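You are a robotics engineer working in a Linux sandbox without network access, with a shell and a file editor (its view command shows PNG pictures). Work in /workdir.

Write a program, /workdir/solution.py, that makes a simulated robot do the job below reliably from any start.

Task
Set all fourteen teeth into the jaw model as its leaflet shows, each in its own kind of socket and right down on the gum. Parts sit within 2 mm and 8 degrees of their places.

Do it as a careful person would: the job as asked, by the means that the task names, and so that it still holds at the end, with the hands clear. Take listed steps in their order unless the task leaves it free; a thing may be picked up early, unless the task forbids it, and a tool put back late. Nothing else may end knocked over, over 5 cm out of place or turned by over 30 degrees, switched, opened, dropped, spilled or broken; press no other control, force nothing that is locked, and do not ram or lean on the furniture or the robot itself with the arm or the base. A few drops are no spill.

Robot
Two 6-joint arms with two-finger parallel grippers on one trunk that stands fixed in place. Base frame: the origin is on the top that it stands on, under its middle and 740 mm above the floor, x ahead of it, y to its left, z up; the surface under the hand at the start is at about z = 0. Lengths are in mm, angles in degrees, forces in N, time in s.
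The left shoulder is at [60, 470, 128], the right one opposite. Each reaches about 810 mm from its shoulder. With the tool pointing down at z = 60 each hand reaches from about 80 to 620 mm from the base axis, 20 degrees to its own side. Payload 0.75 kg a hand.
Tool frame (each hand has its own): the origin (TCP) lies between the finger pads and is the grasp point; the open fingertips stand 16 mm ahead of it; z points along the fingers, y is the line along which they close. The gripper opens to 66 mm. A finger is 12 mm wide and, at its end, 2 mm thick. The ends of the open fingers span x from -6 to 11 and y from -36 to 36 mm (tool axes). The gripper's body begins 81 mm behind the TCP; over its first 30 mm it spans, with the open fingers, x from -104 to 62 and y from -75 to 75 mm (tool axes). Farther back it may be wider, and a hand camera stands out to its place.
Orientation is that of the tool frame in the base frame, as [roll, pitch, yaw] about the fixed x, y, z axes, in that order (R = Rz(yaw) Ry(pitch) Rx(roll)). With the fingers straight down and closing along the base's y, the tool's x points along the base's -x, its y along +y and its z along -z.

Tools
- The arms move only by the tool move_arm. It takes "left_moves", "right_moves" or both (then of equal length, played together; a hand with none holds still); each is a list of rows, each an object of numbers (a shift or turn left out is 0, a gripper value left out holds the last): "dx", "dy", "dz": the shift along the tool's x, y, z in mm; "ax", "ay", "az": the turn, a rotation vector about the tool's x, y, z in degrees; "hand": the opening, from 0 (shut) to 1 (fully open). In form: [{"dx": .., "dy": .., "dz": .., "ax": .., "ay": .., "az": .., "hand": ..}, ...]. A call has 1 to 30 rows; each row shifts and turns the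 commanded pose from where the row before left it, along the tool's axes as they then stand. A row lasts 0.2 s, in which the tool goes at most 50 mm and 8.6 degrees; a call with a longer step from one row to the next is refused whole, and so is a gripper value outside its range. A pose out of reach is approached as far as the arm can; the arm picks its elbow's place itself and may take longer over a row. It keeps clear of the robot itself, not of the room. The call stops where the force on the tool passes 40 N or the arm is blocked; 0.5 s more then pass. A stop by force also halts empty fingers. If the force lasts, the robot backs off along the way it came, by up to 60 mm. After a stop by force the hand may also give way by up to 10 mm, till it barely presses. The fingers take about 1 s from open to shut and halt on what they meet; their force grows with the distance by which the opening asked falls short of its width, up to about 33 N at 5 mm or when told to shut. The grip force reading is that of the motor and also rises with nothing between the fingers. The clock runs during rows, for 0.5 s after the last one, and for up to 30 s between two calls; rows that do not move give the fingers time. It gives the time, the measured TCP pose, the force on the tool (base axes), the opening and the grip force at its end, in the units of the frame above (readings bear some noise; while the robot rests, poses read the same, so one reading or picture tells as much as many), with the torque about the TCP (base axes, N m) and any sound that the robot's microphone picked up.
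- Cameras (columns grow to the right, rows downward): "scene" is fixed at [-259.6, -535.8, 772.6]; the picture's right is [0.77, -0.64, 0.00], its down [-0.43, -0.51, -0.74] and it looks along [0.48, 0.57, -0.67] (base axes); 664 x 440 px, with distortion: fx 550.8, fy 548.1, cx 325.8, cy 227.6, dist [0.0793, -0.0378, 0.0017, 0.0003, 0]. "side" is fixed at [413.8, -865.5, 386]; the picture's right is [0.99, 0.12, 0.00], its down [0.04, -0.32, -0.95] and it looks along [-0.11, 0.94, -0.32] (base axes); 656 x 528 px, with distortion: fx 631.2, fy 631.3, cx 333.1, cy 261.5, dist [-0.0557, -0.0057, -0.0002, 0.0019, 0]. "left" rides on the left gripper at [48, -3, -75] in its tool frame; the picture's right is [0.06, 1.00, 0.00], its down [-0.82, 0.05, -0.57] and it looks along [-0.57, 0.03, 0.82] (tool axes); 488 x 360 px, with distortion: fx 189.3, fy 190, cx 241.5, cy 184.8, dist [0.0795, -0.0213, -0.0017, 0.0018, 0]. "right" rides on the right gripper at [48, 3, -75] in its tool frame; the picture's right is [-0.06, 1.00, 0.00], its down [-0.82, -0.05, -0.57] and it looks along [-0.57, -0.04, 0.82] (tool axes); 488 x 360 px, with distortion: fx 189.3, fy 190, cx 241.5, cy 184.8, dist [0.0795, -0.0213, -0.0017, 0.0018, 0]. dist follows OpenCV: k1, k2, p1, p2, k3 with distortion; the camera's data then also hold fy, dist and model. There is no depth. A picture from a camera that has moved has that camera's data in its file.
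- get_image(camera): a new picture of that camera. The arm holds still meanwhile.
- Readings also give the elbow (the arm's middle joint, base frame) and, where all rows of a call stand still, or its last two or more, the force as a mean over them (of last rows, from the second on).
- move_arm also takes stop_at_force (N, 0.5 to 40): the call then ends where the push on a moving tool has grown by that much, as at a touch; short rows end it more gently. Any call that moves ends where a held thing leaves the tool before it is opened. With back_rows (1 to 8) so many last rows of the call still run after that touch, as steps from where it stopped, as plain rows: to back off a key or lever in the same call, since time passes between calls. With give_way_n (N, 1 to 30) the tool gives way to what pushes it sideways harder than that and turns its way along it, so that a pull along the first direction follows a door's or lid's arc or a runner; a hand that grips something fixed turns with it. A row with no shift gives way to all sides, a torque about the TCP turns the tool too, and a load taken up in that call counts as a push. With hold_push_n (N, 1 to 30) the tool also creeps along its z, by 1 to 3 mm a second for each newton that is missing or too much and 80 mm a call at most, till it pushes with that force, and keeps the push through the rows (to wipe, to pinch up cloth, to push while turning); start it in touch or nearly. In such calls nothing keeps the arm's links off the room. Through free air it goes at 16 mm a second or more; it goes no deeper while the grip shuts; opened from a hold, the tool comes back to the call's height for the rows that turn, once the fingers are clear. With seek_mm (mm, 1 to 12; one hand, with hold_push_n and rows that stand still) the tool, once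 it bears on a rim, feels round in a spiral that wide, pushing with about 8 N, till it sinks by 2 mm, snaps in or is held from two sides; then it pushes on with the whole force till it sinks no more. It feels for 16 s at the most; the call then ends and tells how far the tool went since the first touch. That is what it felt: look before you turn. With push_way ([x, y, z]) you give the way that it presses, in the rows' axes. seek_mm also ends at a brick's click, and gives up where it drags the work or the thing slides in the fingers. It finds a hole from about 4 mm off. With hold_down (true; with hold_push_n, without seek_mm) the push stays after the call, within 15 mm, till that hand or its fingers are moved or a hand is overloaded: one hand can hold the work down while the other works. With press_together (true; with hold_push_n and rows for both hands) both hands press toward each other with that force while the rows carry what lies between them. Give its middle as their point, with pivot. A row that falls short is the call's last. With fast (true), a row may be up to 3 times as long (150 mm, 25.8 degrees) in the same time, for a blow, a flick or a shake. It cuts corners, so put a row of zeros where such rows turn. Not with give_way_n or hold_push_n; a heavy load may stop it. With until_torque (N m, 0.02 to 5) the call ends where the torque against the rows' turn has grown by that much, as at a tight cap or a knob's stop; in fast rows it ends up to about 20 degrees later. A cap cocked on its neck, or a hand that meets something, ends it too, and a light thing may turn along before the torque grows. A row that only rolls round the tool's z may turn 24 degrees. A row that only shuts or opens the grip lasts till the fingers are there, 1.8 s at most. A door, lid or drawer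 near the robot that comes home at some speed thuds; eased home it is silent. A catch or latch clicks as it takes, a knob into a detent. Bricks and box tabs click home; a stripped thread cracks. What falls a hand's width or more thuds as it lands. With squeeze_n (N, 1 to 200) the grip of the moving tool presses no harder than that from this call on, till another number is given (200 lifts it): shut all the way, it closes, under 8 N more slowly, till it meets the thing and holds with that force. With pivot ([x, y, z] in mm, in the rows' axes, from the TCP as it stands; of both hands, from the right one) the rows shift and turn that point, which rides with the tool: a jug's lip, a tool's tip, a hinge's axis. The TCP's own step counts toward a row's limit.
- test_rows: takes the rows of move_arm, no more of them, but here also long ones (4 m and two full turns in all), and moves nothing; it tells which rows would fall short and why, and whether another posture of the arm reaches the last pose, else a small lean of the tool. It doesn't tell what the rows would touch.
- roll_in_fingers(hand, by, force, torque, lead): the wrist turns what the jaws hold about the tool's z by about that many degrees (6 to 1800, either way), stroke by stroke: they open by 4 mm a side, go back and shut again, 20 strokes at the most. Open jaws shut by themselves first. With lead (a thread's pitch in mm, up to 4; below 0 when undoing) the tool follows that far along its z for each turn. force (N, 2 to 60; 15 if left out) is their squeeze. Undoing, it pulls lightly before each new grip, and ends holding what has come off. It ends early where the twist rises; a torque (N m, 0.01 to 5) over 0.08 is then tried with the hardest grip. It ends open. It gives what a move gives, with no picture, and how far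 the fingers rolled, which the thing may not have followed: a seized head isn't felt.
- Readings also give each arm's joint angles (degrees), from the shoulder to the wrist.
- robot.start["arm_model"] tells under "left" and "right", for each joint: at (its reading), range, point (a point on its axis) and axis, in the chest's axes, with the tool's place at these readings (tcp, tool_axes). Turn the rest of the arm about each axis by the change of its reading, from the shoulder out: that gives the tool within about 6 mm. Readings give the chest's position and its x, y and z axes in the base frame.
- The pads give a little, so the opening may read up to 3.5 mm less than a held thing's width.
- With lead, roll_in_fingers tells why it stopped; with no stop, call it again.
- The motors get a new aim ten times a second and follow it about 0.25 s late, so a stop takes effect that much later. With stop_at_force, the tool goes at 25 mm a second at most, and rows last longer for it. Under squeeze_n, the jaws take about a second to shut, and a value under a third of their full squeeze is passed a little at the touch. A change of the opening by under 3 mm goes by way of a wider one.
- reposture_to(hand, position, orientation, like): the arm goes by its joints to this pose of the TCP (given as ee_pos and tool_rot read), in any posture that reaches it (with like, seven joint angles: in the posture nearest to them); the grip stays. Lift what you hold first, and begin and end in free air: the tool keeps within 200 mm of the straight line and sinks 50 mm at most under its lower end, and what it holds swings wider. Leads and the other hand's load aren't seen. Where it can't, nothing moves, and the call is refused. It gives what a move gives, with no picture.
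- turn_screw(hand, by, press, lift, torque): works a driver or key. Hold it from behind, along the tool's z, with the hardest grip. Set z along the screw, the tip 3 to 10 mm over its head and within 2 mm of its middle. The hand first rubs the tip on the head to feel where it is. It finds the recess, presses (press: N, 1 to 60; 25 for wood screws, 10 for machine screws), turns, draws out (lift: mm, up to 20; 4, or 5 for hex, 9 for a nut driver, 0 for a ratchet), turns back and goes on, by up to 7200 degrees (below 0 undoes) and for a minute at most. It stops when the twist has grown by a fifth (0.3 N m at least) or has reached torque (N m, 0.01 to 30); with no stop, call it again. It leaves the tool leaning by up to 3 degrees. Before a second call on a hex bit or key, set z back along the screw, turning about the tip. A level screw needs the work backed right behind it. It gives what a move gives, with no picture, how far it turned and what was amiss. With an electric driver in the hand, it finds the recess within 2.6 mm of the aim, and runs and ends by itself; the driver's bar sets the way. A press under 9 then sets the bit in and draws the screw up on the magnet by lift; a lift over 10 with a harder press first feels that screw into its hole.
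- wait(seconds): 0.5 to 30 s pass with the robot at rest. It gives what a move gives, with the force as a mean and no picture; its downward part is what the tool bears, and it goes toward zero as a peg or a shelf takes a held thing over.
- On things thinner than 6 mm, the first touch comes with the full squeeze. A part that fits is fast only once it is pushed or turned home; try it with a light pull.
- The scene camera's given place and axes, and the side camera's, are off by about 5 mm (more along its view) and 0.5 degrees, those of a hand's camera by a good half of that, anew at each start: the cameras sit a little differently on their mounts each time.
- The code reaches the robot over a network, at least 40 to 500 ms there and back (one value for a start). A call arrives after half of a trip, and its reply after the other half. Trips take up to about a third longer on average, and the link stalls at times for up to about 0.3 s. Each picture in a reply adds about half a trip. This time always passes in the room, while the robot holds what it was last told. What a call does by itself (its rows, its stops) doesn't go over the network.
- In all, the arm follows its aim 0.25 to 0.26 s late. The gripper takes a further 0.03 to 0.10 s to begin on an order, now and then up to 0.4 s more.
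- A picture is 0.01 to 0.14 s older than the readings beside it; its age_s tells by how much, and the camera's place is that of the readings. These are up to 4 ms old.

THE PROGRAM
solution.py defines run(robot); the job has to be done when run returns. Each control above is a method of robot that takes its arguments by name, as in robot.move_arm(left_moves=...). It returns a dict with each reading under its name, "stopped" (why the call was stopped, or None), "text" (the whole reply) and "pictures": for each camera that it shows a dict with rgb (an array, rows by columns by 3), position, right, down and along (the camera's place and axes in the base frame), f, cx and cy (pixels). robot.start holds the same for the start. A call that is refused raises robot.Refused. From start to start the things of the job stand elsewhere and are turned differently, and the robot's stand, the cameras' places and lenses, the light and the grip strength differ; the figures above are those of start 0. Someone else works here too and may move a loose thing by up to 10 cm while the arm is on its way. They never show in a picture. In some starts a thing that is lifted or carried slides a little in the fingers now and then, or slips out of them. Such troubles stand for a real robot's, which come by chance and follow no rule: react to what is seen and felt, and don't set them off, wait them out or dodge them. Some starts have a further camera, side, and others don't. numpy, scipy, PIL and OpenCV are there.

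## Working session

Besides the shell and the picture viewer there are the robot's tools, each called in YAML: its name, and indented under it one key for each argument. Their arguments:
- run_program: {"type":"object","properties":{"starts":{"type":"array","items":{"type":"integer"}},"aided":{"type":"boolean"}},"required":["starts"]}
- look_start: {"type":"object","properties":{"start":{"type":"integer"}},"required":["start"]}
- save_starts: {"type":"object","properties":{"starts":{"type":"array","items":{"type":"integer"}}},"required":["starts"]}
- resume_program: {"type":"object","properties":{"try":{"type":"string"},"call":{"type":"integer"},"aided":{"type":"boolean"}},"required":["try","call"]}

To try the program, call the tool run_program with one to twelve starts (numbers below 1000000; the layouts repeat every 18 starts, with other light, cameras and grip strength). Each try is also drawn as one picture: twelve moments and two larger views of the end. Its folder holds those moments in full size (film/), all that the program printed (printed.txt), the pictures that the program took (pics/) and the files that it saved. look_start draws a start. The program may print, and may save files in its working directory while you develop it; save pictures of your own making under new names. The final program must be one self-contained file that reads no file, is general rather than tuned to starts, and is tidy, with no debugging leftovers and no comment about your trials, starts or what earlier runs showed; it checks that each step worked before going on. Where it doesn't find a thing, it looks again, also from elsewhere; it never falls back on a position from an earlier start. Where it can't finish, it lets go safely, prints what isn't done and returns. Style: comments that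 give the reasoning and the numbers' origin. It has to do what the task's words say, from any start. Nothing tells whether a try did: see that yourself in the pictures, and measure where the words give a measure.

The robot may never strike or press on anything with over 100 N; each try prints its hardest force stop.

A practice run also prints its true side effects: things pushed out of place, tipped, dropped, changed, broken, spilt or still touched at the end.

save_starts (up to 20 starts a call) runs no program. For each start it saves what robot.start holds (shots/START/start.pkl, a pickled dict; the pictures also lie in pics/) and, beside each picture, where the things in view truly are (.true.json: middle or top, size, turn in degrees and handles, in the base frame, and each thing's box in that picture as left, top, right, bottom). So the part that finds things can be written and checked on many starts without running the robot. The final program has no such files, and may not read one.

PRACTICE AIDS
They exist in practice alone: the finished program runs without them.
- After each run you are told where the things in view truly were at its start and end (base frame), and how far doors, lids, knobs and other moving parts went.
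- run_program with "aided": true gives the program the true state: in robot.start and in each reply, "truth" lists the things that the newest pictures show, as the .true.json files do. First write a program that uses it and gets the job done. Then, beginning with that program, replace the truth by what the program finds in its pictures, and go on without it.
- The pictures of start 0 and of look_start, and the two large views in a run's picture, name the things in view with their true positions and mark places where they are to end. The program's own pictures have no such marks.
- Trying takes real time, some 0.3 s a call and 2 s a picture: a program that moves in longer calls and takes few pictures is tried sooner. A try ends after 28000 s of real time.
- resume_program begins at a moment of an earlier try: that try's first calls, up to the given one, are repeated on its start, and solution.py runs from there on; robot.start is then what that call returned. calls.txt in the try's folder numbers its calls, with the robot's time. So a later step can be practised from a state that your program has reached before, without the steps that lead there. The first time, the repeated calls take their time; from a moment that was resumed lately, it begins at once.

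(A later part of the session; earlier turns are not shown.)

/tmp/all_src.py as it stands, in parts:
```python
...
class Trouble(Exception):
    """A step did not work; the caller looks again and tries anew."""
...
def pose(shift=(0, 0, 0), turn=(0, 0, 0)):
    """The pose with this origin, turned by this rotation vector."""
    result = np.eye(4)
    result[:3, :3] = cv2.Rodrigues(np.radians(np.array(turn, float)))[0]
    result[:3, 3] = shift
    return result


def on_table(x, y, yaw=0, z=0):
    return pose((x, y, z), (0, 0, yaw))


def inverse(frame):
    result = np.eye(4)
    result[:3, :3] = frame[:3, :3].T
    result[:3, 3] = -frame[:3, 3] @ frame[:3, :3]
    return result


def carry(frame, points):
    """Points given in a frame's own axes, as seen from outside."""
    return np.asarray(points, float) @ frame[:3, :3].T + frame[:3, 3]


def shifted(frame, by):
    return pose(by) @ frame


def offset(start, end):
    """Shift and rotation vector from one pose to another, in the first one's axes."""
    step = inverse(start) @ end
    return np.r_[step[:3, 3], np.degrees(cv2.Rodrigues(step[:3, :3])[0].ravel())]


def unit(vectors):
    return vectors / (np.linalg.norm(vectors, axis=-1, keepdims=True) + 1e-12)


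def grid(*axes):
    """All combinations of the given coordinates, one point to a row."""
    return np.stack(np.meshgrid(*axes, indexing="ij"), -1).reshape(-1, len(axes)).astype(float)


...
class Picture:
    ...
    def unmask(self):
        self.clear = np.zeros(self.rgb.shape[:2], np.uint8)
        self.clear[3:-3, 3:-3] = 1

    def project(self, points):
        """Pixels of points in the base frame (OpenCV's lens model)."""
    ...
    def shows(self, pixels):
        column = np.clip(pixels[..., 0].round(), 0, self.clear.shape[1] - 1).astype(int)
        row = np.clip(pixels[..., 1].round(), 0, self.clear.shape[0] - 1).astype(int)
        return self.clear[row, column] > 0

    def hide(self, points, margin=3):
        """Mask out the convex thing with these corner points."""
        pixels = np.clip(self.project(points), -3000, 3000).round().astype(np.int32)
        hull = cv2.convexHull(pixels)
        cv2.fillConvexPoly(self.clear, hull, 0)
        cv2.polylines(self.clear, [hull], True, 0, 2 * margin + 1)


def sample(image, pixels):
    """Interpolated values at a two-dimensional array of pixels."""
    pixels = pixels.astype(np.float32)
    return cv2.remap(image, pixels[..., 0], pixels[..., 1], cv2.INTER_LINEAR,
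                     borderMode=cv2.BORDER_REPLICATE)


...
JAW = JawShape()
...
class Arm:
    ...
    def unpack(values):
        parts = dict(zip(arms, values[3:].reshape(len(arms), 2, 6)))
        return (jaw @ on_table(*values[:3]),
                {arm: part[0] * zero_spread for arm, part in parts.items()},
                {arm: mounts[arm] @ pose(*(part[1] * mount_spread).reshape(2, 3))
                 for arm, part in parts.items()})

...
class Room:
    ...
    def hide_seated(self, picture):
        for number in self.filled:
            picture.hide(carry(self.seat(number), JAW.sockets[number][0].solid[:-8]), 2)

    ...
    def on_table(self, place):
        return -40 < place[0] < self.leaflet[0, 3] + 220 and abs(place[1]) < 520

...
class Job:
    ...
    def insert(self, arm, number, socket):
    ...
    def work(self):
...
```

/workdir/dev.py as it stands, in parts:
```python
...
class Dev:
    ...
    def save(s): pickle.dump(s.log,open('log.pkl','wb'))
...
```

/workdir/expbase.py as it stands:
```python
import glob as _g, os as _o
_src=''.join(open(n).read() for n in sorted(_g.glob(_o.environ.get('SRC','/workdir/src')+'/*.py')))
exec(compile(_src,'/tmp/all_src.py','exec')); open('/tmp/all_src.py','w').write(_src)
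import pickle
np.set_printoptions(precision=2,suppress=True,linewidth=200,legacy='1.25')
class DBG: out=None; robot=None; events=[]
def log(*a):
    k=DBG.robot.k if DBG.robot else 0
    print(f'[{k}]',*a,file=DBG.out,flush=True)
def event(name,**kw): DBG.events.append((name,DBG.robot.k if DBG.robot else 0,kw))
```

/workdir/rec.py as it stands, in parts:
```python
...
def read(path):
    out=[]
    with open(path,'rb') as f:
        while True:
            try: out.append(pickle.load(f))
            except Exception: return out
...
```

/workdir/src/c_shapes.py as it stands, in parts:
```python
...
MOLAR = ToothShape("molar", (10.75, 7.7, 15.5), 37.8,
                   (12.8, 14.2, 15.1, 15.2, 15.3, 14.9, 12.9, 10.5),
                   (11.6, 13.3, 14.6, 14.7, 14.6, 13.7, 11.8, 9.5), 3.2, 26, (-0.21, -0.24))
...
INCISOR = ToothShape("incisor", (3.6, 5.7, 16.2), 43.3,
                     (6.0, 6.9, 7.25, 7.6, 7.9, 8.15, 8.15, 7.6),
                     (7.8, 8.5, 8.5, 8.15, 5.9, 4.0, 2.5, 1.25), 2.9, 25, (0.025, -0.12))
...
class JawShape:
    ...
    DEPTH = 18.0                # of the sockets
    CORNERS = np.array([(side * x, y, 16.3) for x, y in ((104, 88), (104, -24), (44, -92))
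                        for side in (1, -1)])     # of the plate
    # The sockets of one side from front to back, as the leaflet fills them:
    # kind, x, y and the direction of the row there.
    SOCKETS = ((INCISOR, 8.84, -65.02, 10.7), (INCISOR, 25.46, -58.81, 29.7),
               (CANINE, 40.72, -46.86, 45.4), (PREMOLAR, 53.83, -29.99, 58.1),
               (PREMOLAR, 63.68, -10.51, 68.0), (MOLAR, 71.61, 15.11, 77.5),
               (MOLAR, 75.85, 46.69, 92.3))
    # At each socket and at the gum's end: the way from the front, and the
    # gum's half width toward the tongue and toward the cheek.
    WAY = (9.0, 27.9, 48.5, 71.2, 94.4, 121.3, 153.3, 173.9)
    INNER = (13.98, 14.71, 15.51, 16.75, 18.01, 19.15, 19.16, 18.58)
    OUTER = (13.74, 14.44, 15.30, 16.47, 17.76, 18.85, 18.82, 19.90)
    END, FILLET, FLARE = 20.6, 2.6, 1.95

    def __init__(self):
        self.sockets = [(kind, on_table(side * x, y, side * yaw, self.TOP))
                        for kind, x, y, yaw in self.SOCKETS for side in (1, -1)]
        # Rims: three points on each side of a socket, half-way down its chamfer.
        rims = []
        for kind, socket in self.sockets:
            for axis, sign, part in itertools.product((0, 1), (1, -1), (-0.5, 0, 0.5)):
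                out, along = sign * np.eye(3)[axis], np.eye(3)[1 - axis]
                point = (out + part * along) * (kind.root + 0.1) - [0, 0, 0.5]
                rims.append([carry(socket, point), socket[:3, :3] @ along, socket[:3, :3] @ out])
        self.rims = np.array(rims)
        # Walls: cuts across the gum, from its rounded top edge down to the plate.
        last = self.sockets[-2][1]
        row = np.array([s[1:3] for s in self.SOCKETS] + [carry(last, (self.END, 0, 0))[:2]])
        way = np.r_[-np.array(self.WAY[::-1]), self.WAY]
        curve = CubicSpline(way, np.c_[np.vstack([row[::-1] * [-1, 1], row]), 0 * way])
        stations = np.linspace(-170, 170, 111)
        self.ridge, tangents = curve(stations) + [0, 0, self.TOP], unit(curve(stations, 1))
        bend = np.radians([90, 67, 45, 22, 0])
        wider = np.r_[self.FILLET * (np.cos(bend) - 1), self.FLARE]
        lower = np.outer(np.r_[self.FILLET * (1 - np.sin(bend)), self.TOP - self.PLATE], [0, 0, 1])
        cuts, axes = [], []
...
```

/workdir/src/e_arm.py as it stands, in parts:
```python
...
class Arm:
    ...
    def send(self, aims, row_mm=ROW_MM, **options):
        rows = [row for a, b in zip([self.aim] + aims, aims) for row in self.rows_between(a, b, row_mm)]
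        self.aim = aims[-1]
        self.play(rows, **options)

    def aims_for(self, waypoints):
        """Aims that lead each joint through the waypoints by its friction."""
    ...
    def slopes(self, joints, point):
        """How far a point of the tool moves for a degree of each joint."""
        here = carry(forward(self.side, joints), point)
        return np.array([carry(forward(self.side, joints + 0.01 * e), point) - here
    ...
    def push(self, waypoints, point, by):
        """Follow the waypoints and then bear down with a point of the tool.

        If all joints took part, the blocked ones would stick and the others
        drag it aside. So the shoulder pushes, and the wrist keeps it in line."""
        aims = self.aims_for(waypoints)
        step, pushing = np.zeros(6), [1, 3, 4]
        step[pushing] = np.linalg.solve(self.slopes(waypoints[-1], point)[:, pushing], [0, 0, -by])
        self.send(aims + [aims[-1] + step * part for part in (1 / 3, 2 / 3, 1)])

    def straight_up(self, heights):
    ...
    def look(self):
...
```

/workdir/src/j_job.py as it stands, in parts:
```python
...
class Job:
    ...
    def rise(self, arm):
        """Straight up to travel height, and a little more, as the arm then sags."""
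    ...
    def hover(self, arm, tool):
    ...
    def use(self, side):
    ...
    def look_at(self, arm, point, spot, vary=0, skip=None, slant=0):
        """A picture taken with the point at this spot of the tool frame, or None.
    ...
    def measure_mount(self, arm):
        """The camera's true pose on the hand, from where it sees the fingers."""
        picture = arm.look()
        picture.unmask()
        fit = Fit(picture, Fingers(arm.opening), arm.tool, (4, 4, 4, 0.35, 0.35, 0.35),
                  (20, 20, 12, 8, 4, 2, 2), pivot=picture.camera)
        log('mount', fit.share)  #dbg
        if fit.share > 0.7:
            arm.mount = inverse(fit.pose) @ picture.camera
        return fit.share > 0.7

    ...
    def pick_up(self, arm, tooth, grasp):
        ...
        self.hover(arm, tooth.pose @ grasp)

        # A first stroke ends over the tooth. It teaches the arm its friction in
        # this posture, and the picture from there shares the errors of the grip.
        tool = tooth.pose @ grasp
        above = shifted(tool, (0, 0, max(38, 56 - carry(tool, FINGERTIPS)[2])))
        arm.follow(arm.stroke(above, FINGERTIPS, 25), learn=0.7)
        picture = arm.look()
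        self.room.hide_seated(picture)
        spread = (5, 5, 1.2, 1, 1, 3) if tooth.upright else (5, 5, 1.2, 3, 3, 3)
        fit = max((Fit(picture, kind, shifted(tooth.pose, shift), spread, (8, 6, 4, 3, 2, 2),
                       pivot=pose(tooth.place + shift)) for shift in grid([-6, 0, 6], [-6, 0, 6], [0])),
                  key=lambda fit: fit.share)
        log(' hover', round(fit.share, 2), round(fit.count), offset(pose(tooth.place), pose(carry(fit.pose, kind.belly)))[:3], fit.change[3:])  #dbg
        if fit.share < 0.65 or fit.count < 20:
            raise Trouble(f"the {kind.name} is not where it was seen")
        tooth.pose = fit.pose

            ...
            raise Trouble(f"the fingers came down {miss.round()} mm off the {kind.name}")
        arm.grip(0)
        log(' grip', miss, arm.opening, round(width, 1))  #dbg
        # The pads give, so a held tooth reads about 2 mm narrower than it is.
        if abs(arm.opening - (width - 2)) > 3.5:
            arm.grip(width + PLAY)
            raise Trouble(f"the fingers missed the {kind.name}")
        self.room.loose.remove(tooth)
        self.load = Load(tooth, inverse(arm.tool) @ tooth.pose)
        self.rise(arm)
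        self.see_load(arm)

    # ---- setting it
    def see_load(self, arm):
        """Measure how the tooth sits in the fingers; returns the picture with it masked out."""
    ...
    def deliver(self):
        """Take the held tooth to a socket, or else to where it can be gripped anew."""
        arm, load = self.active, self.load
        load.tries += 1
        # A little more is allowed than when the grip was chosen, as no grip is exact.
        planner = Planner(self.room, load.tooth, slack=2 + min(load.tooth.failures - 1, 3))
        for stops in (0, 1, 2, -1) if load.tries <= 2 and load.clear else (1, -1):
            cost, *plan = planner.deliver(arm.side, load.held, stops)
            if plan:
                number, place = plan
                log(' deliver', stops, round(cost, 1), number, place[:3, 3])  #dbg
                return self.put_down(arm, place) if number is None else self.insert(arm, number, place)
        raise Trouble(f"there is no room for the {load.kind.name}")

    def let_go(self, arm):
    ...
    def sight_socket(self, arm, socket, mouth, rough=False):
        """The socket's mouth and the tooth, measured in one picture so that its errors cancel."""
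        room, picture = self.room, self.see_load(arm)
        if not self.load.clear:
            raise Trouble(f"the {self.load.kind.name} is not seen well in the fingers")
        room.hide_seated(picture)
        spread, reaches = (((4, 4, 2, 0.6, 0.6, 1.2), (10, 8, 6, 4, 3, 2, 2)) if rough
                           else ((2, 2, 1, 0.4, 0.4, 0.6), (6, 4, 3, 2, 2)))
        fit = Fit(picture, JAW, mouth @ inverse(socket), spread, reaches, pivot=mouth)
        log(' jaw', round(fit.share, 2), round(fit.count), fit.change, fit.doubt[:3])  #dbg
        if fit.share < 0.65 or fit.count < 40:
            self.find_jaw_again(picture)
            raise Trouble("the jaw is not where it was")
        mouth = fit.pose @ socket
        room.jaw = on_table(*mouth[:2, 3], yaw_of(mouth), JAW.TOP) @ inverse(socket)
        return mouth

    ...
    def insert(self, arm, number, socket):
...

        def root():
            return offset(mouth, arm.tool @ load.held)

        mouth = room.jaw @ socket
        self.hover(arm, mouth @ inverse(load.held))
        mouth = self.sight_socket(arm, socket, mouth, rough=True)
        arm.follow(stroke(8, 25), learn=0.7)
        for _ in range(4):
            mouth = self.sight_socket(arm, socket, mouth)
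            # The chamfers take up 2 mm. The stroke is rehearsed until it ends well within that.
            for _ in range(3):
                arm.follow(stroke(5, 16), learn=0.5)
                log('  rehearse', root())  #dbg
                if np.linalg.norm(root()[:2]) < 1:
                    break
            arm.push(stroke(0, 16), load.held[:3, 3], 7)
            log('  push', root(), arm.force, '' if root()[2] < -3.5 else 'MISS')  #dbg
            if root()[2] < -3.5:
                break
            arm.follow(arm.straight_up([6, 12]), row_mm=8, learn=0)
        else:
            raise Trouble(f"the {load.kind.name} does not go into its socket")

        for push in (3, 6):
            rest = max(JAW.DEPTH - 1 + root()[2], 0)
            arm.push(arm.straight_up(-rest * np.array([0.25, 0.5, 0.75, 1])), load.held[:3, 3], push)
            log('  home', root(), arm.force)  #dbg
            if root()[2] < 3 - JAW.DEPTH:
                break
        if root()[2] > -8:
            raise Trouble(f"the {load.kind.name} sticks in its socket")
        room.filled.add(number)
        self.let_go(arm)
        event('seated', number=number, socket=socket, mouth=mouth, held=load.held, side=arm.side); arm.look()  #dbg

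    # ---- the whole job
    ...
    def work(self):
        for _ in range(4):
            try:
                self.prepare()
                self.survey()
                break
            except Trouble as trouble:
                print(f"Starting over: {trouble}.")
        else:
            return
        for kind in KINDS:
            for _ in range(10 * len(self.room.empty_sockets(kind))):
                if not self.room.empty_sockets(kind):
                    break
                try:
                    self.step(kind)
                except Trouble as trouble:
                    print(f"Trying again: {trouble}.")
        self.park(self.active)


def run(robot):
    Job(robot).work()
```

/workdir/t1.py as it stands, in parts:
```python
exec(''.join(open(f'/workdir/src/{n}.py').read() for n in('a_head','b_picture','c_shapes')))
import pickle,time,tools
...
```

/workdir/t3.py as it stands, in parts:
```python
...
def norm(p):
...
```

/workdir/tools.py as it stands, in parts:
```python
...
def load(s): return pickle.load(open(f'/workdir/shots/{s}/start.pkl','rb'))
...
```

```bash
cd /workdir; sed -n 1,110p runs/013_start5/log.txt | cut -c1-150
```

```text
[2] mount 0.9633824186745916
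[4] mount 0.9589792700717595
[7] left (0.93, 259, array([-22.72,   4.39,  -1.14,  -0.26,   1.18,   0.64]))
[9] left (0.93, 318, array([-2.24, -1.07, -1.32,  0.06,  1.43,  0.31]))
[11] left (0.94, 337, array([ 0.49, -1.14, -0.27, -0.43, -0.1 , -0.16]))
[13] left (0.94, 330, array([ 0.32,  0.09,  0.52,  0.  , -0.03, -0.1 ]))
[15] left (0.96, 349, array([-0.04, -0.12,  0.48,  0.03,  0.38, -0.18]))
[17] left (0.93, 345, array([ 0.46, -0.7 ,  0.38, -0.17, -0.31, -0.03]))
[20] right (0.94, 316, array([-2.62, -1.04, -3.19,  1.78,  0.28, -0.37]))
[22] right (0.97, 350, array([ 0.37,  0.89,  0.52,  0.07,  0.07, -0.04]))
[24] right (0.97, 347, array([-0.53, -0.34, -0.24, -0.03,  0.08,  0.04]))
[26] right (0.94, 321, array([-0.37, -0.07, -0.01, -0.09,  0.03,  0.05]))
[28] right (0.96, 326, array([-0.06,  0.13, -0.1 ,  0.08,  0.13, -0.02]))
[30] right (0.97, 379, array([-0.24, -0.37, -0.29, -0.14, -0.11,  0.16]))
[32] scene jaw moved [2.  0.1 0.  0.  0.  3. ]
[32] leaflet [ 512. -105.] 0.0
[57] survey 12 leaflet [ 509. -108.] 0.0 [('m', 410, -284, 0.98), ('m', 448, 105, 0.97), ('m', 454, -42, 0.96), ('m', 457, 244, 0.96), ('p', 473, 169,
[57] == molar [ 409.96 -283.6    24.28] t 76.6
[59]  examine right [ 409.96 -283.6    24.28] (array([ 409.96, -283.36,   25.43]), 0.96, 'tilt', 1) others 2
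[59]  plan 0 0.1 right lean 1
[63]  hover 0.98 104 [ 0.26 -1.35  1.16] [-0.24 -0.41  0.07]
[65]  grip [1.36 0.52 0.15] 27.0 29.4
[67]  inhand 0.96 134 [ 0.65  0.25  0.26  0.61 -0.14  0.75]
[67]  deliver 0 0.1 10 [71.61 15.11 37.  ]
[69]  inhand 0.87 120 [0.65 0.22 0.02 0.8  0.18 0.53]
[69]  jaw 0.9 164 [ 0.4  -0.12  0.6  -0.16  0.09  0.04] [0.09 0.06 0.35]
[71]  inhand 0.93 129 [0.57 0.23 0.15 0.77 0.29 0.25]
[71]  jaw 0.91 101 [-0.16  0.21  0.49 -0.02 -0.14  0.17] [0.07 0.06 0.24]
[72]   rehearse [ 0.31  0.63  5.43 -0.02 -0.13  0.03]
[73]   push [ 1.36  0.08 -7.35 -0.11  0.06 -0.01] [2.8 1.  2.9] 
[74]   home [  1.77   0.76 -18.37  -0.02  -0.05   0.06] [1.3 2.3 9.4]
[77] == molar [457.27 244.    25.54] t 111.4
[80]  examine left [457.27 244.    25.54] (array([459.17, 239.26,  24.94]), 0.94, 'tilt', 0) others 2
[80]  plan 0 0.0 left lean 0
[84]  hover 0.98 103 [-2.78  1.91  2.13] [ 0.52 -0.03 -0.36]
[86]  grip [ 0.48 -0.38  0.9 ] 27.3 29.4
[88]  inhand 0.93 128 [ 0.22  0.14  0.1   0.16 -0.11  0.8 ]
[88]  deliver 0 0.0 11 [-71.61  15.11  37.  ]
[91]  inhand 0.95 133 [ 0.27 -0.02  2.22  0.01 -0.14 -0.57]
[91]  jaw 0.93 129 [-0.66  0.51  0.27  0.17 -0.08 -0.28] [0.08 0.07 0.3 ]
[93]  inhand 0.95 133 [ 0.08 -0.17  2.48 -0.21  0.39 -1.22]
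[93]  jaw 0.86 113 [ 0.21 -0.14  0.67 -0.07  0.07  0.35] [0.07 0.06 0.22]
[94]   rehearse [-0.23 -0.08  5.32 -0.17  0.2   0.  ]
[95]   push [ 0.91 -0.14 -5.9   0.01 -0.48 -0.39] [ 1.5 -2.1  2.8] 
[96]   home [  0.57   0.19 -17.38   0.4   -0.48  -0.57] [-0.1 -1.6  9.1]
[99] == molar [448.25 105.11  24.58] t 152.9
[102]  examine left [448.25 105.11  24.58] (array([445.99, 101.97,  25.16]), 0.94, 'tilt', 1) others 3
[102]  plan 0 0.1 left lean 1
[107]  hover 0.98 102 [1.36 3.88 2.02] [0.22 0.8  0.12]
[109]  grip [-0.03 -0.29 -0.65] 27.0 29.4
[111]  inhand 0.93 133 [-0.77 -0.36  0.35 -0.69  0.49  0.49]
[111]  deliver 0 0.4 13 [-75.85  46.69  37.  ]
[113]  inhand 0.87 122 [-0.61 -0.34 -0.29 -0.82  0.55  0.51]
[113]  jaw 0.9 114 [-0.04 -0.66  0.78  0.35  0.13 -0.51] [0.11 0.06 0.39]
[115]  inhand 0.88 123 [-0.59 -0.33 -0.21 -0.74  0.3   0.47]
[115]  jaw 0.93 82 [ 0.12  0.1   0.24 -0.17 -0.03 -0.02] [0.1  0.07 0.36]
[116]   rehearse [-0.3  -0.27  5.08 -0.1  -0.22 -0.  ]
[117]   push [ 1.01  0.21 -3.02  0.02 -0.03  0.2 ] [-5.   6.6  5.9] MISS
[119]  inhand 0.87 122 [-0.5  -0.3  -0.28 -0.67  0.14 -0.02]
[119]  jaw 0.96 76 [ 0.11  0.25  0.44 -0.03 -0.1   0.17] [0.11 0.08 0.33]
[120]   rehearse [-0.13  0.42  5.47  0.01  0.04  0.13]
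[121]   push [ 0.81  0.24 -3.31 -0.28  0.04 -0.06] [-2.8  3.5  4.6] MISS
[123]  inhand 0.88 123 [-0.49 -0.28 -0.3  -0.63  0.14 -0.13]
[123]  jaw 0.94 75 [-0.26 -0.3  -0.39  0.   -0.06  0.01] [0.12 0.08 0.36]
[124]   rehearse [0.42 0.24 5.84 0.04 0.   0.01]
[125]   push [ 0.99  0.25 -3.34 -0.36 -0.07  0.53] [-2.9  3.   6.8] MISS
[127]  inhand 0.86 121 [-0.52 -0.24 -0.27 -0.56  0.19  0.24]
[127]  jaw 0.94 74 [ 0.11  0.21 -0.16 -0.1   0.01 -0.03] [0.12 0.08 0.36]
[128]   rehearse [-0.21  0.27  5.24  0.1  -0.16  0.21]
[129]   push [ 1.21  0.01 -2.95 -0.08  0.03  0.01] [-4.1  5.6  6. ] MISS
[130] PRINT Trying again: the molar does not go into its socket.
[131]  deliver 0 0.1 13 [-75.85  46.69  37.  ]
[133]  inhand 0.91 130 [-0.74 -0.34  0.33 -0.62  0.51 -0.13]
[133]  jaw 0.93 105 [ 0.28  0.08  0.8  -0.06  0.05  0.12] [0.2  0.11 0.45]
[135]  inhand 0.9 129 [-0.84 -0.46  0.48 -0.86  0.82 -0.  ]
[135]  jaw 0.89 83 [-0.29 -0.2  -0.14  0.28  0.07  0.23] [0.17 0.12 0.37]
[136]   rehearse [ 0.02  0.17  5.44  0.24  0.12 -0.05]
[137]   push [ 0.4   0.1  -2.12  0.01 -0.37  0.25] [-2.4  2.3  8. ] MISS
[139]  inhand 0.88 126 [-0.82 -0.58  0.32 -1.12  0.75 -0.16]
[139]  jaw 0.86 76 [ 0.28  0.16  0.11 -0.11 -0.03  0.15] [0.18 0.12 0.37]
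[140]   rehearse [ 0.43  0.33  4.94  0.18 -0.21  0.05]
[141]   push [ 0.34 -0.32 -2.69 -0.21 -0.2   0.24] [ 0.  -0.9 10.9] MISS
[143]  inhand 0.89 127 [-0.84 -0.42  0.37 -0.7   0.84 -0.19]
[143]  jaw 0.86 76 [ 0.05 -0.12  0.04  0.02 -0.1  -0.06] [0.16 0.12 0.37]
[144]   rehearse [ 0.54 -0.    6.02 -0.01  0.1  -0.24]
[145]   push [ 0.12  0.34 -2.8  -0.02 -0.11  0.56] [-5.3  5.4 10.5] MISS
[147]  inhand 0.87 124 [-0.75 -0.18  0.24 -0.26  0.63 -0.06]
[147]  jaw 0.89 76 [-0.01  0.02 -0.17  0.07  0.02 -0.08] [0.21 0.12 0.38]
[148]   rehearse [-0.6   0.05  3.36 -0.22  0.28 -0.05]
[149]   push [ 0.17  0.25 -2.17 -0.05 -0.22  0.06] [-6.5  6.7  7.6] MISS
[150] PRINT Trying again: the molar does not go into its socket.
[151]  deliver 1 0.5 None [170.   0.   0.]
[153]  inhand 0.88 126 [-0.57 -0.03  1.96  0.01  0.5  -0.22]
[155]  put down [ 0.67 -0.9   0.88  0.11 -0.14 -0.03] [-0.3  1.2 10.6]
[157] == molar [170.61  -0.95  26.88] t 260.2
[161]  examine right [170.61  -0.95  26.88] (array([167.7 ,   1.32,  24.03]), 0.96, 'tilt', 1) others 2
[161]  plan 0 0.1 left lean 1
[167]  hover 0.97 94 [ 2.25 -2.28  2.06] [ 0.42 -0.98  0.31]
[169]  grip [1.19 0.45 0.36] 27.0 29.4
[171]  inhand 0.92 129 [ 0.4  -0.28  0.56 -0.53 -0.26 -0.2 ]
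[171]  deliver 0 0.1 13 [-75.85  46.69  37.  ]
[173]  inhand 0.94 137 [ 0.18 -0.05  4.25 -0.08 -0.01 -0.09]
[173]  jaw 0.93 106 [-0.14  0.09  0.43  0.1  -0.08 -0.17] [0.18 0.1  0.45]
[175]  inhand 0.87 126 [ 0.18 -0.39  4.24 -0.76 -0.01 -0.35]
[175]  jaw 0.84 78 [-0.26 -0.18  0.15  0.13 -0.01  0.16] [0.18 0.12 0.38]
[176]   rehearse [ 0.15  0.4   6.31  0.06  0.04 -0.3 ]
[177]   push [ 0.68  0.03 -2.74  0.05 -0.47  0.6 ] [-6.3  6.9 10.5] MISS
[179]  inhand 0.89 129 [ 0.18  0.13  4.25  0.38  0.09 -0.37]
[179]  jaw 0.86 77 [0.29 0.25 0.24 0.02 0.01 0.09] [0.16 0.11 0.36]
[180]   rehearse [-0.82  0.04  5.29 -0.1   0.18 -0.33]
```

```bash
cd /workdir; cat > show.py <<'EOF'
import sys,rec,tools,cv2,numpy as np,glob
run=glob.glob(f'/workdir/runs/{sys.argv[1]}')[0]; R=rec.read(run+'/rec.pkl'); ims=[]
crop=None; z=1
for a in sys.argv[2:]:
    if a=='c': crop=(slice(130,330),slice(150,340)); z=2.5; continue
    k=int(a); r=rec.unpack(R[k][2]); im=list(r['pictures'].values())[0]['rgb']
    if crop: im=cv2.resize(im[crop],None,fx=z,fy=z,interpolation=cv2.INTER_CUBIC)
    im=im.copy(); cv2.putText(im,a,(5,15),0,.5,(255,255,0),1); ims.append(im)
tools.save('show',tools.grid(ims,3 if len(ims)>4 else 2 if len(ims)==4 else len(ims)))
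EOF
python show.py 013_start4 c 389 391 393 398 370 372
```

```text
(no output)
```

View /workdir/v/show.png

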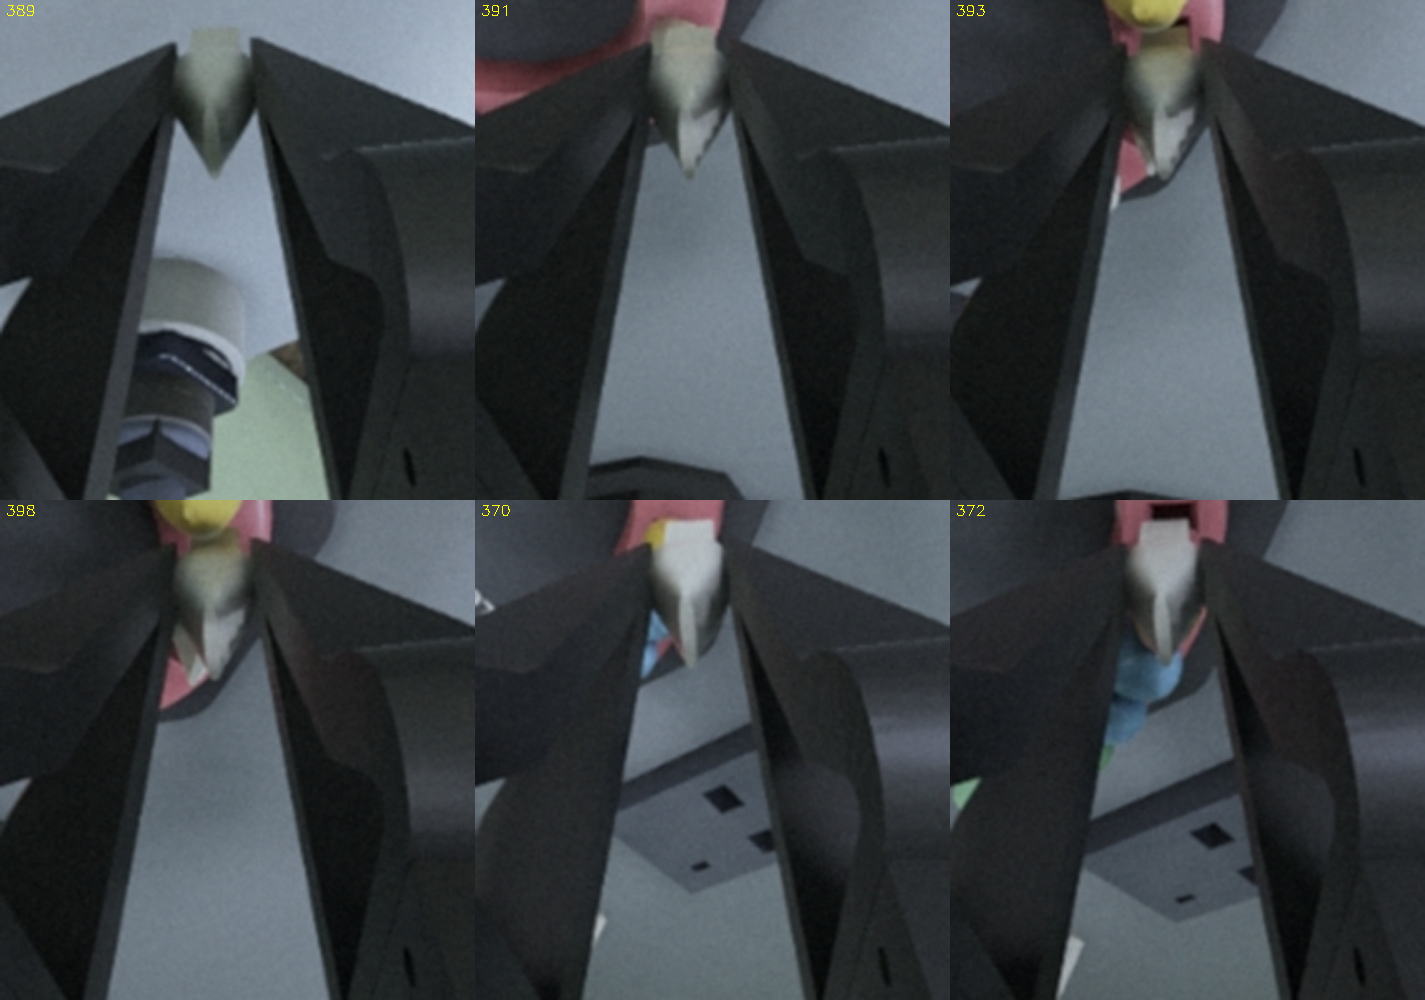

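```bash
cd /workdir; awk '/==/{printf "\n%s:", $3} /inhand/{gsub(/[\[\]]/," "); printf " (%s x%.1f z%.1f p%.0f)", $3,$5,$7,$9} /MISS/{printf " M"} /alt/{printf " A"}' runs/013_start5/log.txt | cut -c1-330; echo; grep -h -E "push|home" runs/013_start[45]/log.txt | awk '{gsub(/[\[\]]/," "); if($2=="home") printf " H(%.1f %.1f %.1f yaw%.1f F%.0f)\n",$3,$4,$5,$8,$11; else printf " P(%.1f %.1f %.1f F%.0f,%.0f,%.0f)",$3,$4,$5,$9,$10,$11}' | cut -c1-250
```

```text
molar: (0.96 x0.7 z0.3 p-0) (0.87 x0.7 z0.0 p0) (0.93 x0.6 z0.1 p0)
molar: (0.93 x0.2 z0.1 p-0) (0.95 x0.3 z2.2 p-0) (0.95 x0.1 z2.5 p0)
molar: (0.93 x-0.8 z0.3 p0) (0.87 x-0.6 z-0.3 p1) (0.88 x-0.6 z-0.2 p0) M (0.87 x-0.5 z-0.3 p0) M (0.88 x-0.5 z-0.3 p0) M (0.86 x-0.5 z-0.3 p0) M (0.91 x-0.7 z0.3 p1) (0.9 x-0.8 z0.5 p1) M (0.88 x-0.8 z0.3 p1) M (0.89 x-0.8 z0.4 p1) M (0.87 x-0.8 z0.2 p1) M (0.88 x-0.6 z2.0 p0)
molar: (0.92 x0.4 z0.6 p-0) (0.94 x0.2 z4.2 p-0) (0.87 x0.2 z4.2 p-0) M (0.89 x0.2 z4.2 p0) M (0.88 x0.3 z4.0 p-0) M (0.8 x0.4 z3.6 p-0)
molar: (0.87 x0.8 z0.4 p-3) (0.87 x0.1 z0.8 p-1) (0.83 x-0.1 z0.6 p-1) M (0.82 x0.8 z0.6 p-3) M (0.86 x0.3 z0.8 p-1) M (0.85 x0.9 z0.7 p-3) M (0.88 x0.4 z0.7 p-2) (0.85 x-0.2 z0.9 p-0) M (0.81 x0.1 z0.7 p-1) M (0.85 x0.9 z0.7 p-3) M (0.83 x0.4 z0.8 p-1) M (0.91 x-1.6 z-0.2 p2)
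molar: (0.91 x-0.1 z0.5 p0) (0.91 x-0.2 z0.4 p0) (0.92 x-0.2 z0.6 p-0)
premolar: (0.94 x-0.0 z0.2 p-0) (0.96 x-0.1 z0.5 p-1) (0.96 x-0.1 z0.5 p-1)
premolar: (0.93 x-0.1 z0.5 p-1) (0.93 x0.1 z-0.2 p0) (0.92 x0.1 z-0.6 p0)
premolar: (0.9 x-0.1 z1.0 p1) (0.94 x-0.0 z1.3 p1) (0.87 x-0.0 z1.2 p1)
premolar: (0.85 x0.7 z1.8 p1) A (0.76 x0.5 z2.2 p1) A (0.76 x0.9 z1.8 p1)
canine: (0.9 x0.1 z0.7 p0) (0.87 x0.4 z1.1 p0) (0.89 x0.4 z1.2 p0)
canine: (0.95 x-0.1 z0.6 p-0) (0.93 x-0.0 z0.5 p-0) (0.9 x0.0 z0.3 p-0) M (0.94 x-0.0 z0.6 p-0) M (0.9 x-0.0 z0.5 p-0) M (0.94 x-0.0 z0.6 p-0)
incisor: (0.87 x0.3 z0.5 p-0) (0.86 x0.4 z0.1 p0) (0.88 x0.4 z0.3 p0) M (0.9 x0.3 z0.1 p0) M (0.89 x0.3 z-0.1 p1)
incisor: A (0.78 x0.9 z-0.7 p0) (0.87 x0.7 z0.1 p-1) (0.89 x0.5 z0.2 p-0)
incisor: (0.88 x0.4 z-0.5 p0) (0.8 x0.2 z0.1 p0) A (0.78 x0.6 z-0.2 p-0)
incisor: (0.89 x0.4 z-0.0 p0) A (0.79 x0.4 z0.1 p0) A (0.72 x-2.4 z-1.4 p8) M (0.8 x-0.8 z0.2 p3)

 P(0.8 -0.8 -7.2 F-4,5,1) H(0.9 -0.4 -16.8 yaw-0.6 F5)
 P(-0.8 -0.1 -6.4 F-2,-2,2) H(-1.1 -0.2 -13.8 yaw0.1 F12)
 H(-1.0 -0.2 -13.8 yaw0.1 F13)
 P(-0.1 -0.5 -2.8 F-4,5,8) P(-0.5 -0.5 -3.1 F-4,5,7) P(-0.2 -0.5 -3.4 F-4,6,6) P(-0.1 -0.5 -3.1 F1,-0,9) P(-0.8 -0.5 -3.5 F-0,-1,8) H(-1.3 0.4 -4.6 yaw1.0 F22)
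 H(-1.5 0.3 -16.2 yaw2.0 F9)
 P(-0.7 0.6 -1.4 F-5,-7,10) P(0.6 1.0 -4.0 F-1,-1,5) H(0.9 0.9 -5.4 yaw-1.1 F22)
 H(1.7 1.0 -15.6 yaw-2.6 F11)
 P(0.0 -0.2 -3.2 F-2,6,8) P(0.1 0.3 -5.7 F-0,2,3) H(0.5 0.3 -17.0 yaw-0.2 F8)
 P(-0.0 -0.3 -5.8 F-1,2,2) H(0.2 0.1 -16.3 yaw0.0 F12)
 P(0.1 0.1 -4.6 F1,-1,6) H(0.6 -0.1 -13.8 yaw-1.0 F9)
 H(0.1 -0.2 -17.6 yaw-1.8 F8)
 P(-0.9 -0.5 -3.4 F2,3,5) P(-1.8 -0.4 -3.3 F1,-1,6) P(-1.0 0.1 -6.4 F-3,-10,-0) H(-0.8 -0.2 -17.0 yaw-0.3 F5)
 P(1.1 -0.7 -7.0 F-0,-1,2) H(1.6 -0.5 -17.7 yaw0.1 F8)
 P(-0.6 -0.4 -3.8 F-3,-6,5) H(-1.1 -0.2 -17.9 yaw-0.1 F9)
 P(0.1 -0.0 -3.2 F-2,7,2) P(-0.4 0.3 -6.3 F-1,2,3) H(0.4 0.0 -16.4 yaw-0.2 F6)
 P(0.9 -0.2 -5.5 F-2,-2,3) H(1.0 -0.2 -16.7 yaw-0.1 F8)
 P(1.1 -0.0 0.1 F-3,-6,11) P(2.2 1.9 -6.5 F-3,-3,2) H(3.1 0.3 -7.2 yaw0.4 F18)
 H(9.2 -0.7 -8.8 yaw0.7 F18)
 P(1.1 -0.7 -4.2 F-0,0,3) H(1.4 -0.7 -17.6 yaw0.3 F7)
 P(1.4 0.1 -7.3 F3,1,3) H(1.8 0.8 -18.4 yaw0.1 F9)
 P(0.9 -0.1 -5.9 F2,-2,3) H(0.6 0.2 -17.4 yaw-0.6 F9)
 P(1.0 0.2 -3.0 F-5,7,6) P(0.8 0.2 -3.3 F-3,4,5) P(1.0 0.2 -3.3 F-3,3,7) P(1.2 0.0 -3.0 F-4,6,6) P(0.4 0.1 -2.1 F-2,2,8) P(0.3 -0.3 -2.7 F0,-1,11) P(0.1 0.3 -2.8 F-5,5,10) P(0.2 0.2 -2.2 F-6,7,8) P(0.7 0.0 -2.7 F-6,7,10) P(0.3 0.1 -3.0 F-3,4,9) P(0.9
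 H(0.8 0.4 -16.7 yaw2.5 F11)
 P(0.9 0.8 -1.8 F-0,1,10) P(1.0 0.6 -2.2 F-2,-4,10) P(1.3 0.8 -2.0 F1,2,10) P(1.1 0.9 -2.1 F-4,-6,8) P(0.9 0.7 -1.4 F-2,-2,10) P(0.6 0.6 -1.8 F-2,-1,8) P(1.3 0.7 -2.1 F-1,-1,8) P(1.5 0.8 -1.7 F-3,-5,8) P(0.9 0.4 -3.6 F-4,-6,4) H(1.8 1.1 -4.8 yaw-1.3 
 H(1.8 1.0 -18.7 yaw-2.3 F7)
 P(0.8 0.0 -7.1 F0,-2,2) H(0.6 0.9 -16.2 yaw-0.2 F14)
 P(0.8 0.2 -7.0 F1,-1,2) H(1.0 -0.0 -17.0 yaw-0.0 F6)
 P(-0.5 -0.2 -7.0 F1,-2,4) H(-0.6 -0.0 -16.9 yaw-0.2 F10)
 P(1.7 0.3 -4.5 F1,-3,5) H(2.3 0.1 -16.3 yaw-0.0 F7)
 P(-0.4 0.2 -6.7 F0,2,4) H(-0.5 0.3 -17.4 yaw0.2 F11)
 P(0.1 -0.4 -2.0 F1,-4,12) P(0.7 0.7 -3.2 F-4,5,6) P(-0.7 -0.2 -1.1 F-3,5,6) P(1.0 0.3 -3.8 F1,-3,4) H(0.9 -0.1 -17.6 yaw0.0 F7)
 P(0.9 -0.8 -2.1 F-1,1,9) P(0.5 -1.3 -1.9 F1,-0,8) P(1.2 -0.5 -7.0 F1,1,3) H(1.3 -0.3 -17.6 yaw0.2 F10)
 P(0.8 0.8 -8.0 F1,1,4) H(0.7 1.1 -17.1 yaw-0.1 F15)
 P(1.5 -0.3 -6.3 F0,0,2) H(1.8 -0.3 -17.2 yaw0.1 F14)
 P(1.4 0.1 -1.0 F-0,-0,14) P(0.3 0.2 -6.3 F0,-2,4) H(0.8 0.5 -16.4 yaw-0.6 F12)
```

```bash
cd /workdir; cat > replay.py <<'EOF'
import sys,glob; sys.path.insert(0,'/workdir')
import expbase as E, rec, os
from expbase import *
def replay(run,hook=None,upto=None,out=None):
    """runs the current code over a record; returns job"""
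    run=glob.glob(f'/workdir/runs/{run}')[0]
    robot=rec.Rec(None,run+'/rec.pkl',out=None); E.DBG.robot=robot; E.DBG.out=out or open(os.devnull,'w'); E.DBG.events=[]
    if upto: robot.old=robot.old[:upto+1]
    job=E.Job(robot)
    if hook: hook(job,robot)
    try: job.work()
    except rec.End as e: pass
    return job,robot
EOF
cat > t7.py <<'EOF'
from replay import *
import tools
pics=[]
def hook(job,robot):
    f=job.calibrate_arms
    def g(m):
        r=f(m); pics.extend((p,job.room.jaw.copy()) for p in r); return r
    job.calibrate_arms=g
for r in('013_start4','013_start5'): replay(r,hook,34)
pickle.dump([(p.__dict__,j) for p,j in pics],open('jawpics.pkl','wb'))
s=8; xs=np.arange(40,110,1/s); ys=np.arange(85,-10,-1/s); X,Y=np.meshgrid(xs,ys); out=[]
for side in(1,-1):
    acc=0; W=1e-6
    for p,j in pics:
        P=carry(j,np.dstack([X*side,Y,X*0+37])); uv=p.project(P); w=(p.shows(uv)*unit(p.camera[:3,3]-P)[...,2]**6)[...,None]
        acc=acc+w*sample(p.rgb,uv); W=W+w
    im=(acc/W*1.3).clip(0,255).astype(np.uint8).copy()
    for q in JAW.rims[:,0]: cv2.circle(im,(int((q[0]-40)*s),int((85-q[1])*s)),2,(0,255,0),-1)
    for q in JAW.cuts[:,0]: cv2.circle(im,(int((q[0]-40)*s),int((85-q[1])*s)),2,(255,255,0),-1)
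    out.append(im)
tools.save('show',np.hstack(out))
EOF
python t7.py
```

```text
(no output)
```

View /workdir/v/show.png

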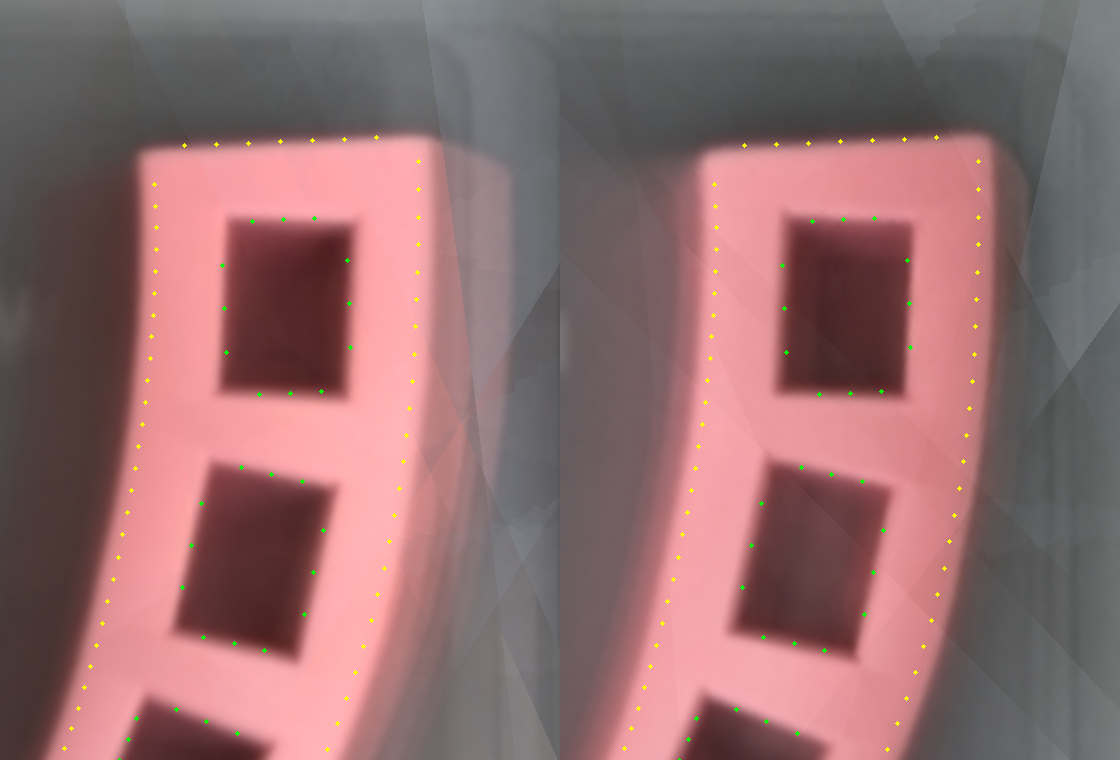

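```bash
cd /workdir; python - <<'EOF'
def sub(f,a,b):
    p='/workdir/src/'+f; s=open(p).read(); assert s.count(a)==1,(f,a,s.count(a)); open(p,'w').write(s.replace(a,b))
sub('c_shapes.py','(MOLAR, 75.85, 46.69, 92.3))','(MOLAR, 75.85, 46.69, 87.7))')
sub('c_shapes.py','    END, FILLET, FLARE = 20.6, 2.6, 1.95','    END, END_TURN, FILLET, FLARE = 20.6, 4.6, 2.6, 1.95')
sub('c_shapes.py','last = self.sockets[-2][1]\n','last = self.sockets[-2][1] @ on_table(0, 0, self.END_TURN)\n')
sub('e_arm.py','''        aims = self.aims_for(waypoints)
        step, pushing = np.zeros(6), [1, 3, 4]
        step[pushing] = np.linalg.solve(self.slopes(waypoints[-1], point)[:, pushing], [0, 0, -by])
        self.send(aims + [aims[-1] + step * part for part in (1 / 3, 2 / 3, 1)])''','''        aims = self.aims_for(waypoints)
        last = aims[-1] if aims else self.aim
        step, pushing = np.zeros(6), [1, 3, 4]
        step[pushing] = np.linalg.solve(self.slopes(last + self.zero, point)[:, pushing], [0, 0, -by])
        self.send(aims + [last + step * part for part in (1 / 3, 2 / 3, 1)])''')
sub('j_job.py','''            log('  push', root(), arm.force, '' if root()[2] < -3.5 else 'MISS')  #dbg
            if root()[2] < -3.5:
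                break
''','''            log('  push', root(), arm.force)  #dbg
            if -5.5 < root()[2] < -1.2:     # on the chamfers, which need more to draw the hand in
                arm.push([], load.held[:3, 3], 5)
                log('  push2', root(), arm.force)  #dbg
            if root()[2] < -5.5:
                break
            log('  MISS')  #dbg
''')
sub('j_job.py','''        for push in (3, 6):
            rest = max(JAW.DEPTH - 1 + root()[2], 0)
            arm.push(arm.straight_up(-rest * np.array([0.25, 0.5, 0.75, 1])), load.held[:3, 3], push)
            log('  home', root(), arm.force)  #dbg
            if root()[2] < 3 - JAW.DEPTH:
                break
        if root()[2] > -8:
            raise Trouble(f"the {load.kind.name} sticks in its socket")
        room.filled.add(number)
        self.let_go(arm)
        event('seated', number=number, socket=socket, mouth=mouth, held=load.held, side=arm.side); arm.look()  #dbg
''','''        rest = JAW.DEPTH - 1 + root()[2]
        arm.push(arm.straight_up(-rest * np.array([0.25, 0.5, 0.75, 1])), load.held[:3, 3], 3)
        log('  home', root(), arm.force)  #dbg
        if root()[2] > 2.5 - JAW.DEPTH:
            arm.push([], load.held[:3, 3], 5)
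            log('  home2', root(), arm.force)  #dbg
        if root()[2] > -11 or np.linalg.norm(root()[:2]) > 5:
            load.clear = False
            raise Trouble(f"the {load.kind.name} sticks in its socket")
        event('seated', number=number, socket=socket, mouth=mouth, held=load.held, side=arm.side, tool=arm.tool)  #dbg
        room.filled.add(number)
        self.let_go(arm)
        event('after', number=number, picture=arm.look().camera, jaw=room.jaw, filled=set(room.filled), tool=arm.tool, opening=arm.opening)  #dbg
''')
sub('j_job.py','''        self.load = Load(tooth, inverse(arm.tool) @ tooth.pose)
        self.rise(arm)
        self.see_load(arm)
''','''        self.load = Load(tooth, arm.tool)
        self.rise(arm)
''')
sub('j_job.py','''        picture = arm.look()
        self.load.measure(picture, arm.tool)
        picture.hide(carry(arm.tool @ self.load.held, self.load.kind.solid))
''','''        picture = arm.look()
        self.load.check(picture, arm.tool)
        event('inhand', side=arm.side, tool=arm.tool, camera=picture.camera, kind=self.load.kind.name, gripped=self.load.gripped, held=self.load.held, clean=False, opening=arm.opening)  #dbg
        if not self.load.clear:
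            raise Trouble(f"the {self.load.kind.name} seems to have shifted in the fingers")
        picture.hide(carry(arm.tool @ self.load.held, self.load.kind.solid))
''')
sub('j_job.py','''        if not self.load.clear:
            raise Trouble(f"the {self.load.kind.name} is not seen well in the fingers")
        room.hide_seated(picture)
''','''        room.hide_seated(picture)
''')
sub('j_job.py','''        load.tries += 1
''','''        if not load.clear:
            # Where it stood, the bare table lies behind the tooth and shows its outline best.
            if np.linalg.norm((arm.tool - load.origin)[:2, 3]) > 15:
                self.hover(arm, load.origin)
            before = load.gripped  #dbg
            load.measure(arm.look(), arm.tool)
            event('inhand', side=arm.side, tool=arm.tool, camera=arm.tool @ arm.mount, kind=load.kind.name, gripped=before, held=load.held, clean=True, opening=arm.opening)  #dbg
''')
sub('j_job.py','''if load.tries <= 2 and load.clear else (1, -1):''','''if load.misses < 6 and load.measures < 6 and load.clear else (1, -1):''')
sub('j_job.py','''            log('  MISS')  #dbg
''','''            log('  MISS')  #dbg
            load.misses += 1
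''')
sub('j_job.py','''        for _ in range(4):
            mouth = self.sight_socket(arm, socket, mouth)''','''        for _ in range(3):
            mouth = self.sight_socket(arm, socket, mouth)''')
sub('j_job.py','''        else:
            raise Trouble(f"the {load.kind.name} does not go into its socket")''','''        else:
            load.clear = False
            raise Trouble(f"the {load.kind.name} does not go into its socket")''')
sub('j_job.py','''                    print(f"Trying again: {trouble}.")
''','''                    print(f"Trying again: {trouble}.")
            for side in sorted(self.arms, key=lambda side: self.arms[side] is not self.active) if kind in (MOLAR, INCISOR) else []:  #dbg
                for vary in (0, 2):  #dbg
                    p = self.look_at(self.use(side), self.room.jaw[:3, 3] + [0, 0, 45], (-70, 0, 70), vary, slant=45)  #dbg
                    p and event('inspect', picture=p.camera, jaw=self.room.jaw, filled=set(self.room.filled), tool=self.active.tool, opening=self.active.opening)  #dbg
''')
EOF
cat > src/i_load.py <<'EOF'
class Load:
    """A tooth in the fingers; held is its pose in the tool frame.

    It can slide in the fingers and pivot between their pads. Over the jaw it
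    lies in shadow and in front of its like, so a large change seen there is
    only a reason to measure it again over the bare table."""

    def __init__(self, tooth, tool):
        self.tooth, self.kind, self.origin = tooth, tooth.kind, tool
        self.misses = self.measures = 0
        self.clear = False      # whether held can be relied on
        # The flat pads centre the tooth and turn it square to themselves.
        held = inverse(tool) @ tooth.pose
        belly = carry(held, self.kind.belly) * [1, 0, 1]
        across = held[:3, np.abs(held[1, :3]).argmax()]
        square = pose(belly, np.degrees(np.cross(across * np.sign(across[1]), [0, 1, 0])))
        self.held = self.gripped = square @ shifted(held, -held[:3, 3]) @ pose(-self.kind.belly)

    def best_fit(self, picture, tool, starts):
        """Each start is a slide along the tool's x and z and a pitch, from how it was gripped."""
        whole = copy.copy(picture)
        whole.unmask()
        belly = pose(carry(self.gripped, self.kind.belly))
        fits = []
        for x, z, pitch in starts:
            pivot = tool @ belly @ pose((x, 0, z))
            guess = pivot @ pose(turn=(0, pitch, 0)) @ inverse(belly) @ self.gripped
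            fits.append(Fit(whole, self.kind, guess, (0.8, 0.6, 1.5, 1.5, 3, 2), (3, 3, 2, 2), pivot))
        best = max(fits, key=lambda fit: fit.share)
        return best.share, inverse(tool) @ best.pose

    def near_and_far(self, picture, tool):
        near = self.best_fit(picture, tool, [(0, 0, 0), (0, 3, 0), (0, 0, -5), (0, 0, 5)])
        far = near if near[0] > 0.82 else self.best_fit(
            picture, tool, grid([-4, 0, 4], [0, 6], [-60, -45, -33, -22, -11, 0, 11, 22, 33, 45, 60]))
        log(' inhand', round(near[0], 2), offset(self.gripped, near[1]), *([] if far is near else ['alt', round(far[0], 2), offset(self.gripped, far[1])]))  #dbg
        return near, far

    def measure(self, picture, tool):
        near, far = self.near_and_far(picture, tool)
        share, self.gripped = far if far[0] > near[0] + 0.06 else near
        self.held, self.clear = self.gripped, share > 0.6
        self.measures += 1

    def check(self, picture, tool):
        near, far = self.near_and_far(picture, tool)
        # Each false alarm makes the next one need more.
        if far[0] > near[0] + 0.04 + 0.06 * self.measures:
            self.clear = False
        elif near[0] > 0.75:
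            self.held = near[1]


EOF
python -c "import expbase"
```

```text
(no output)
```

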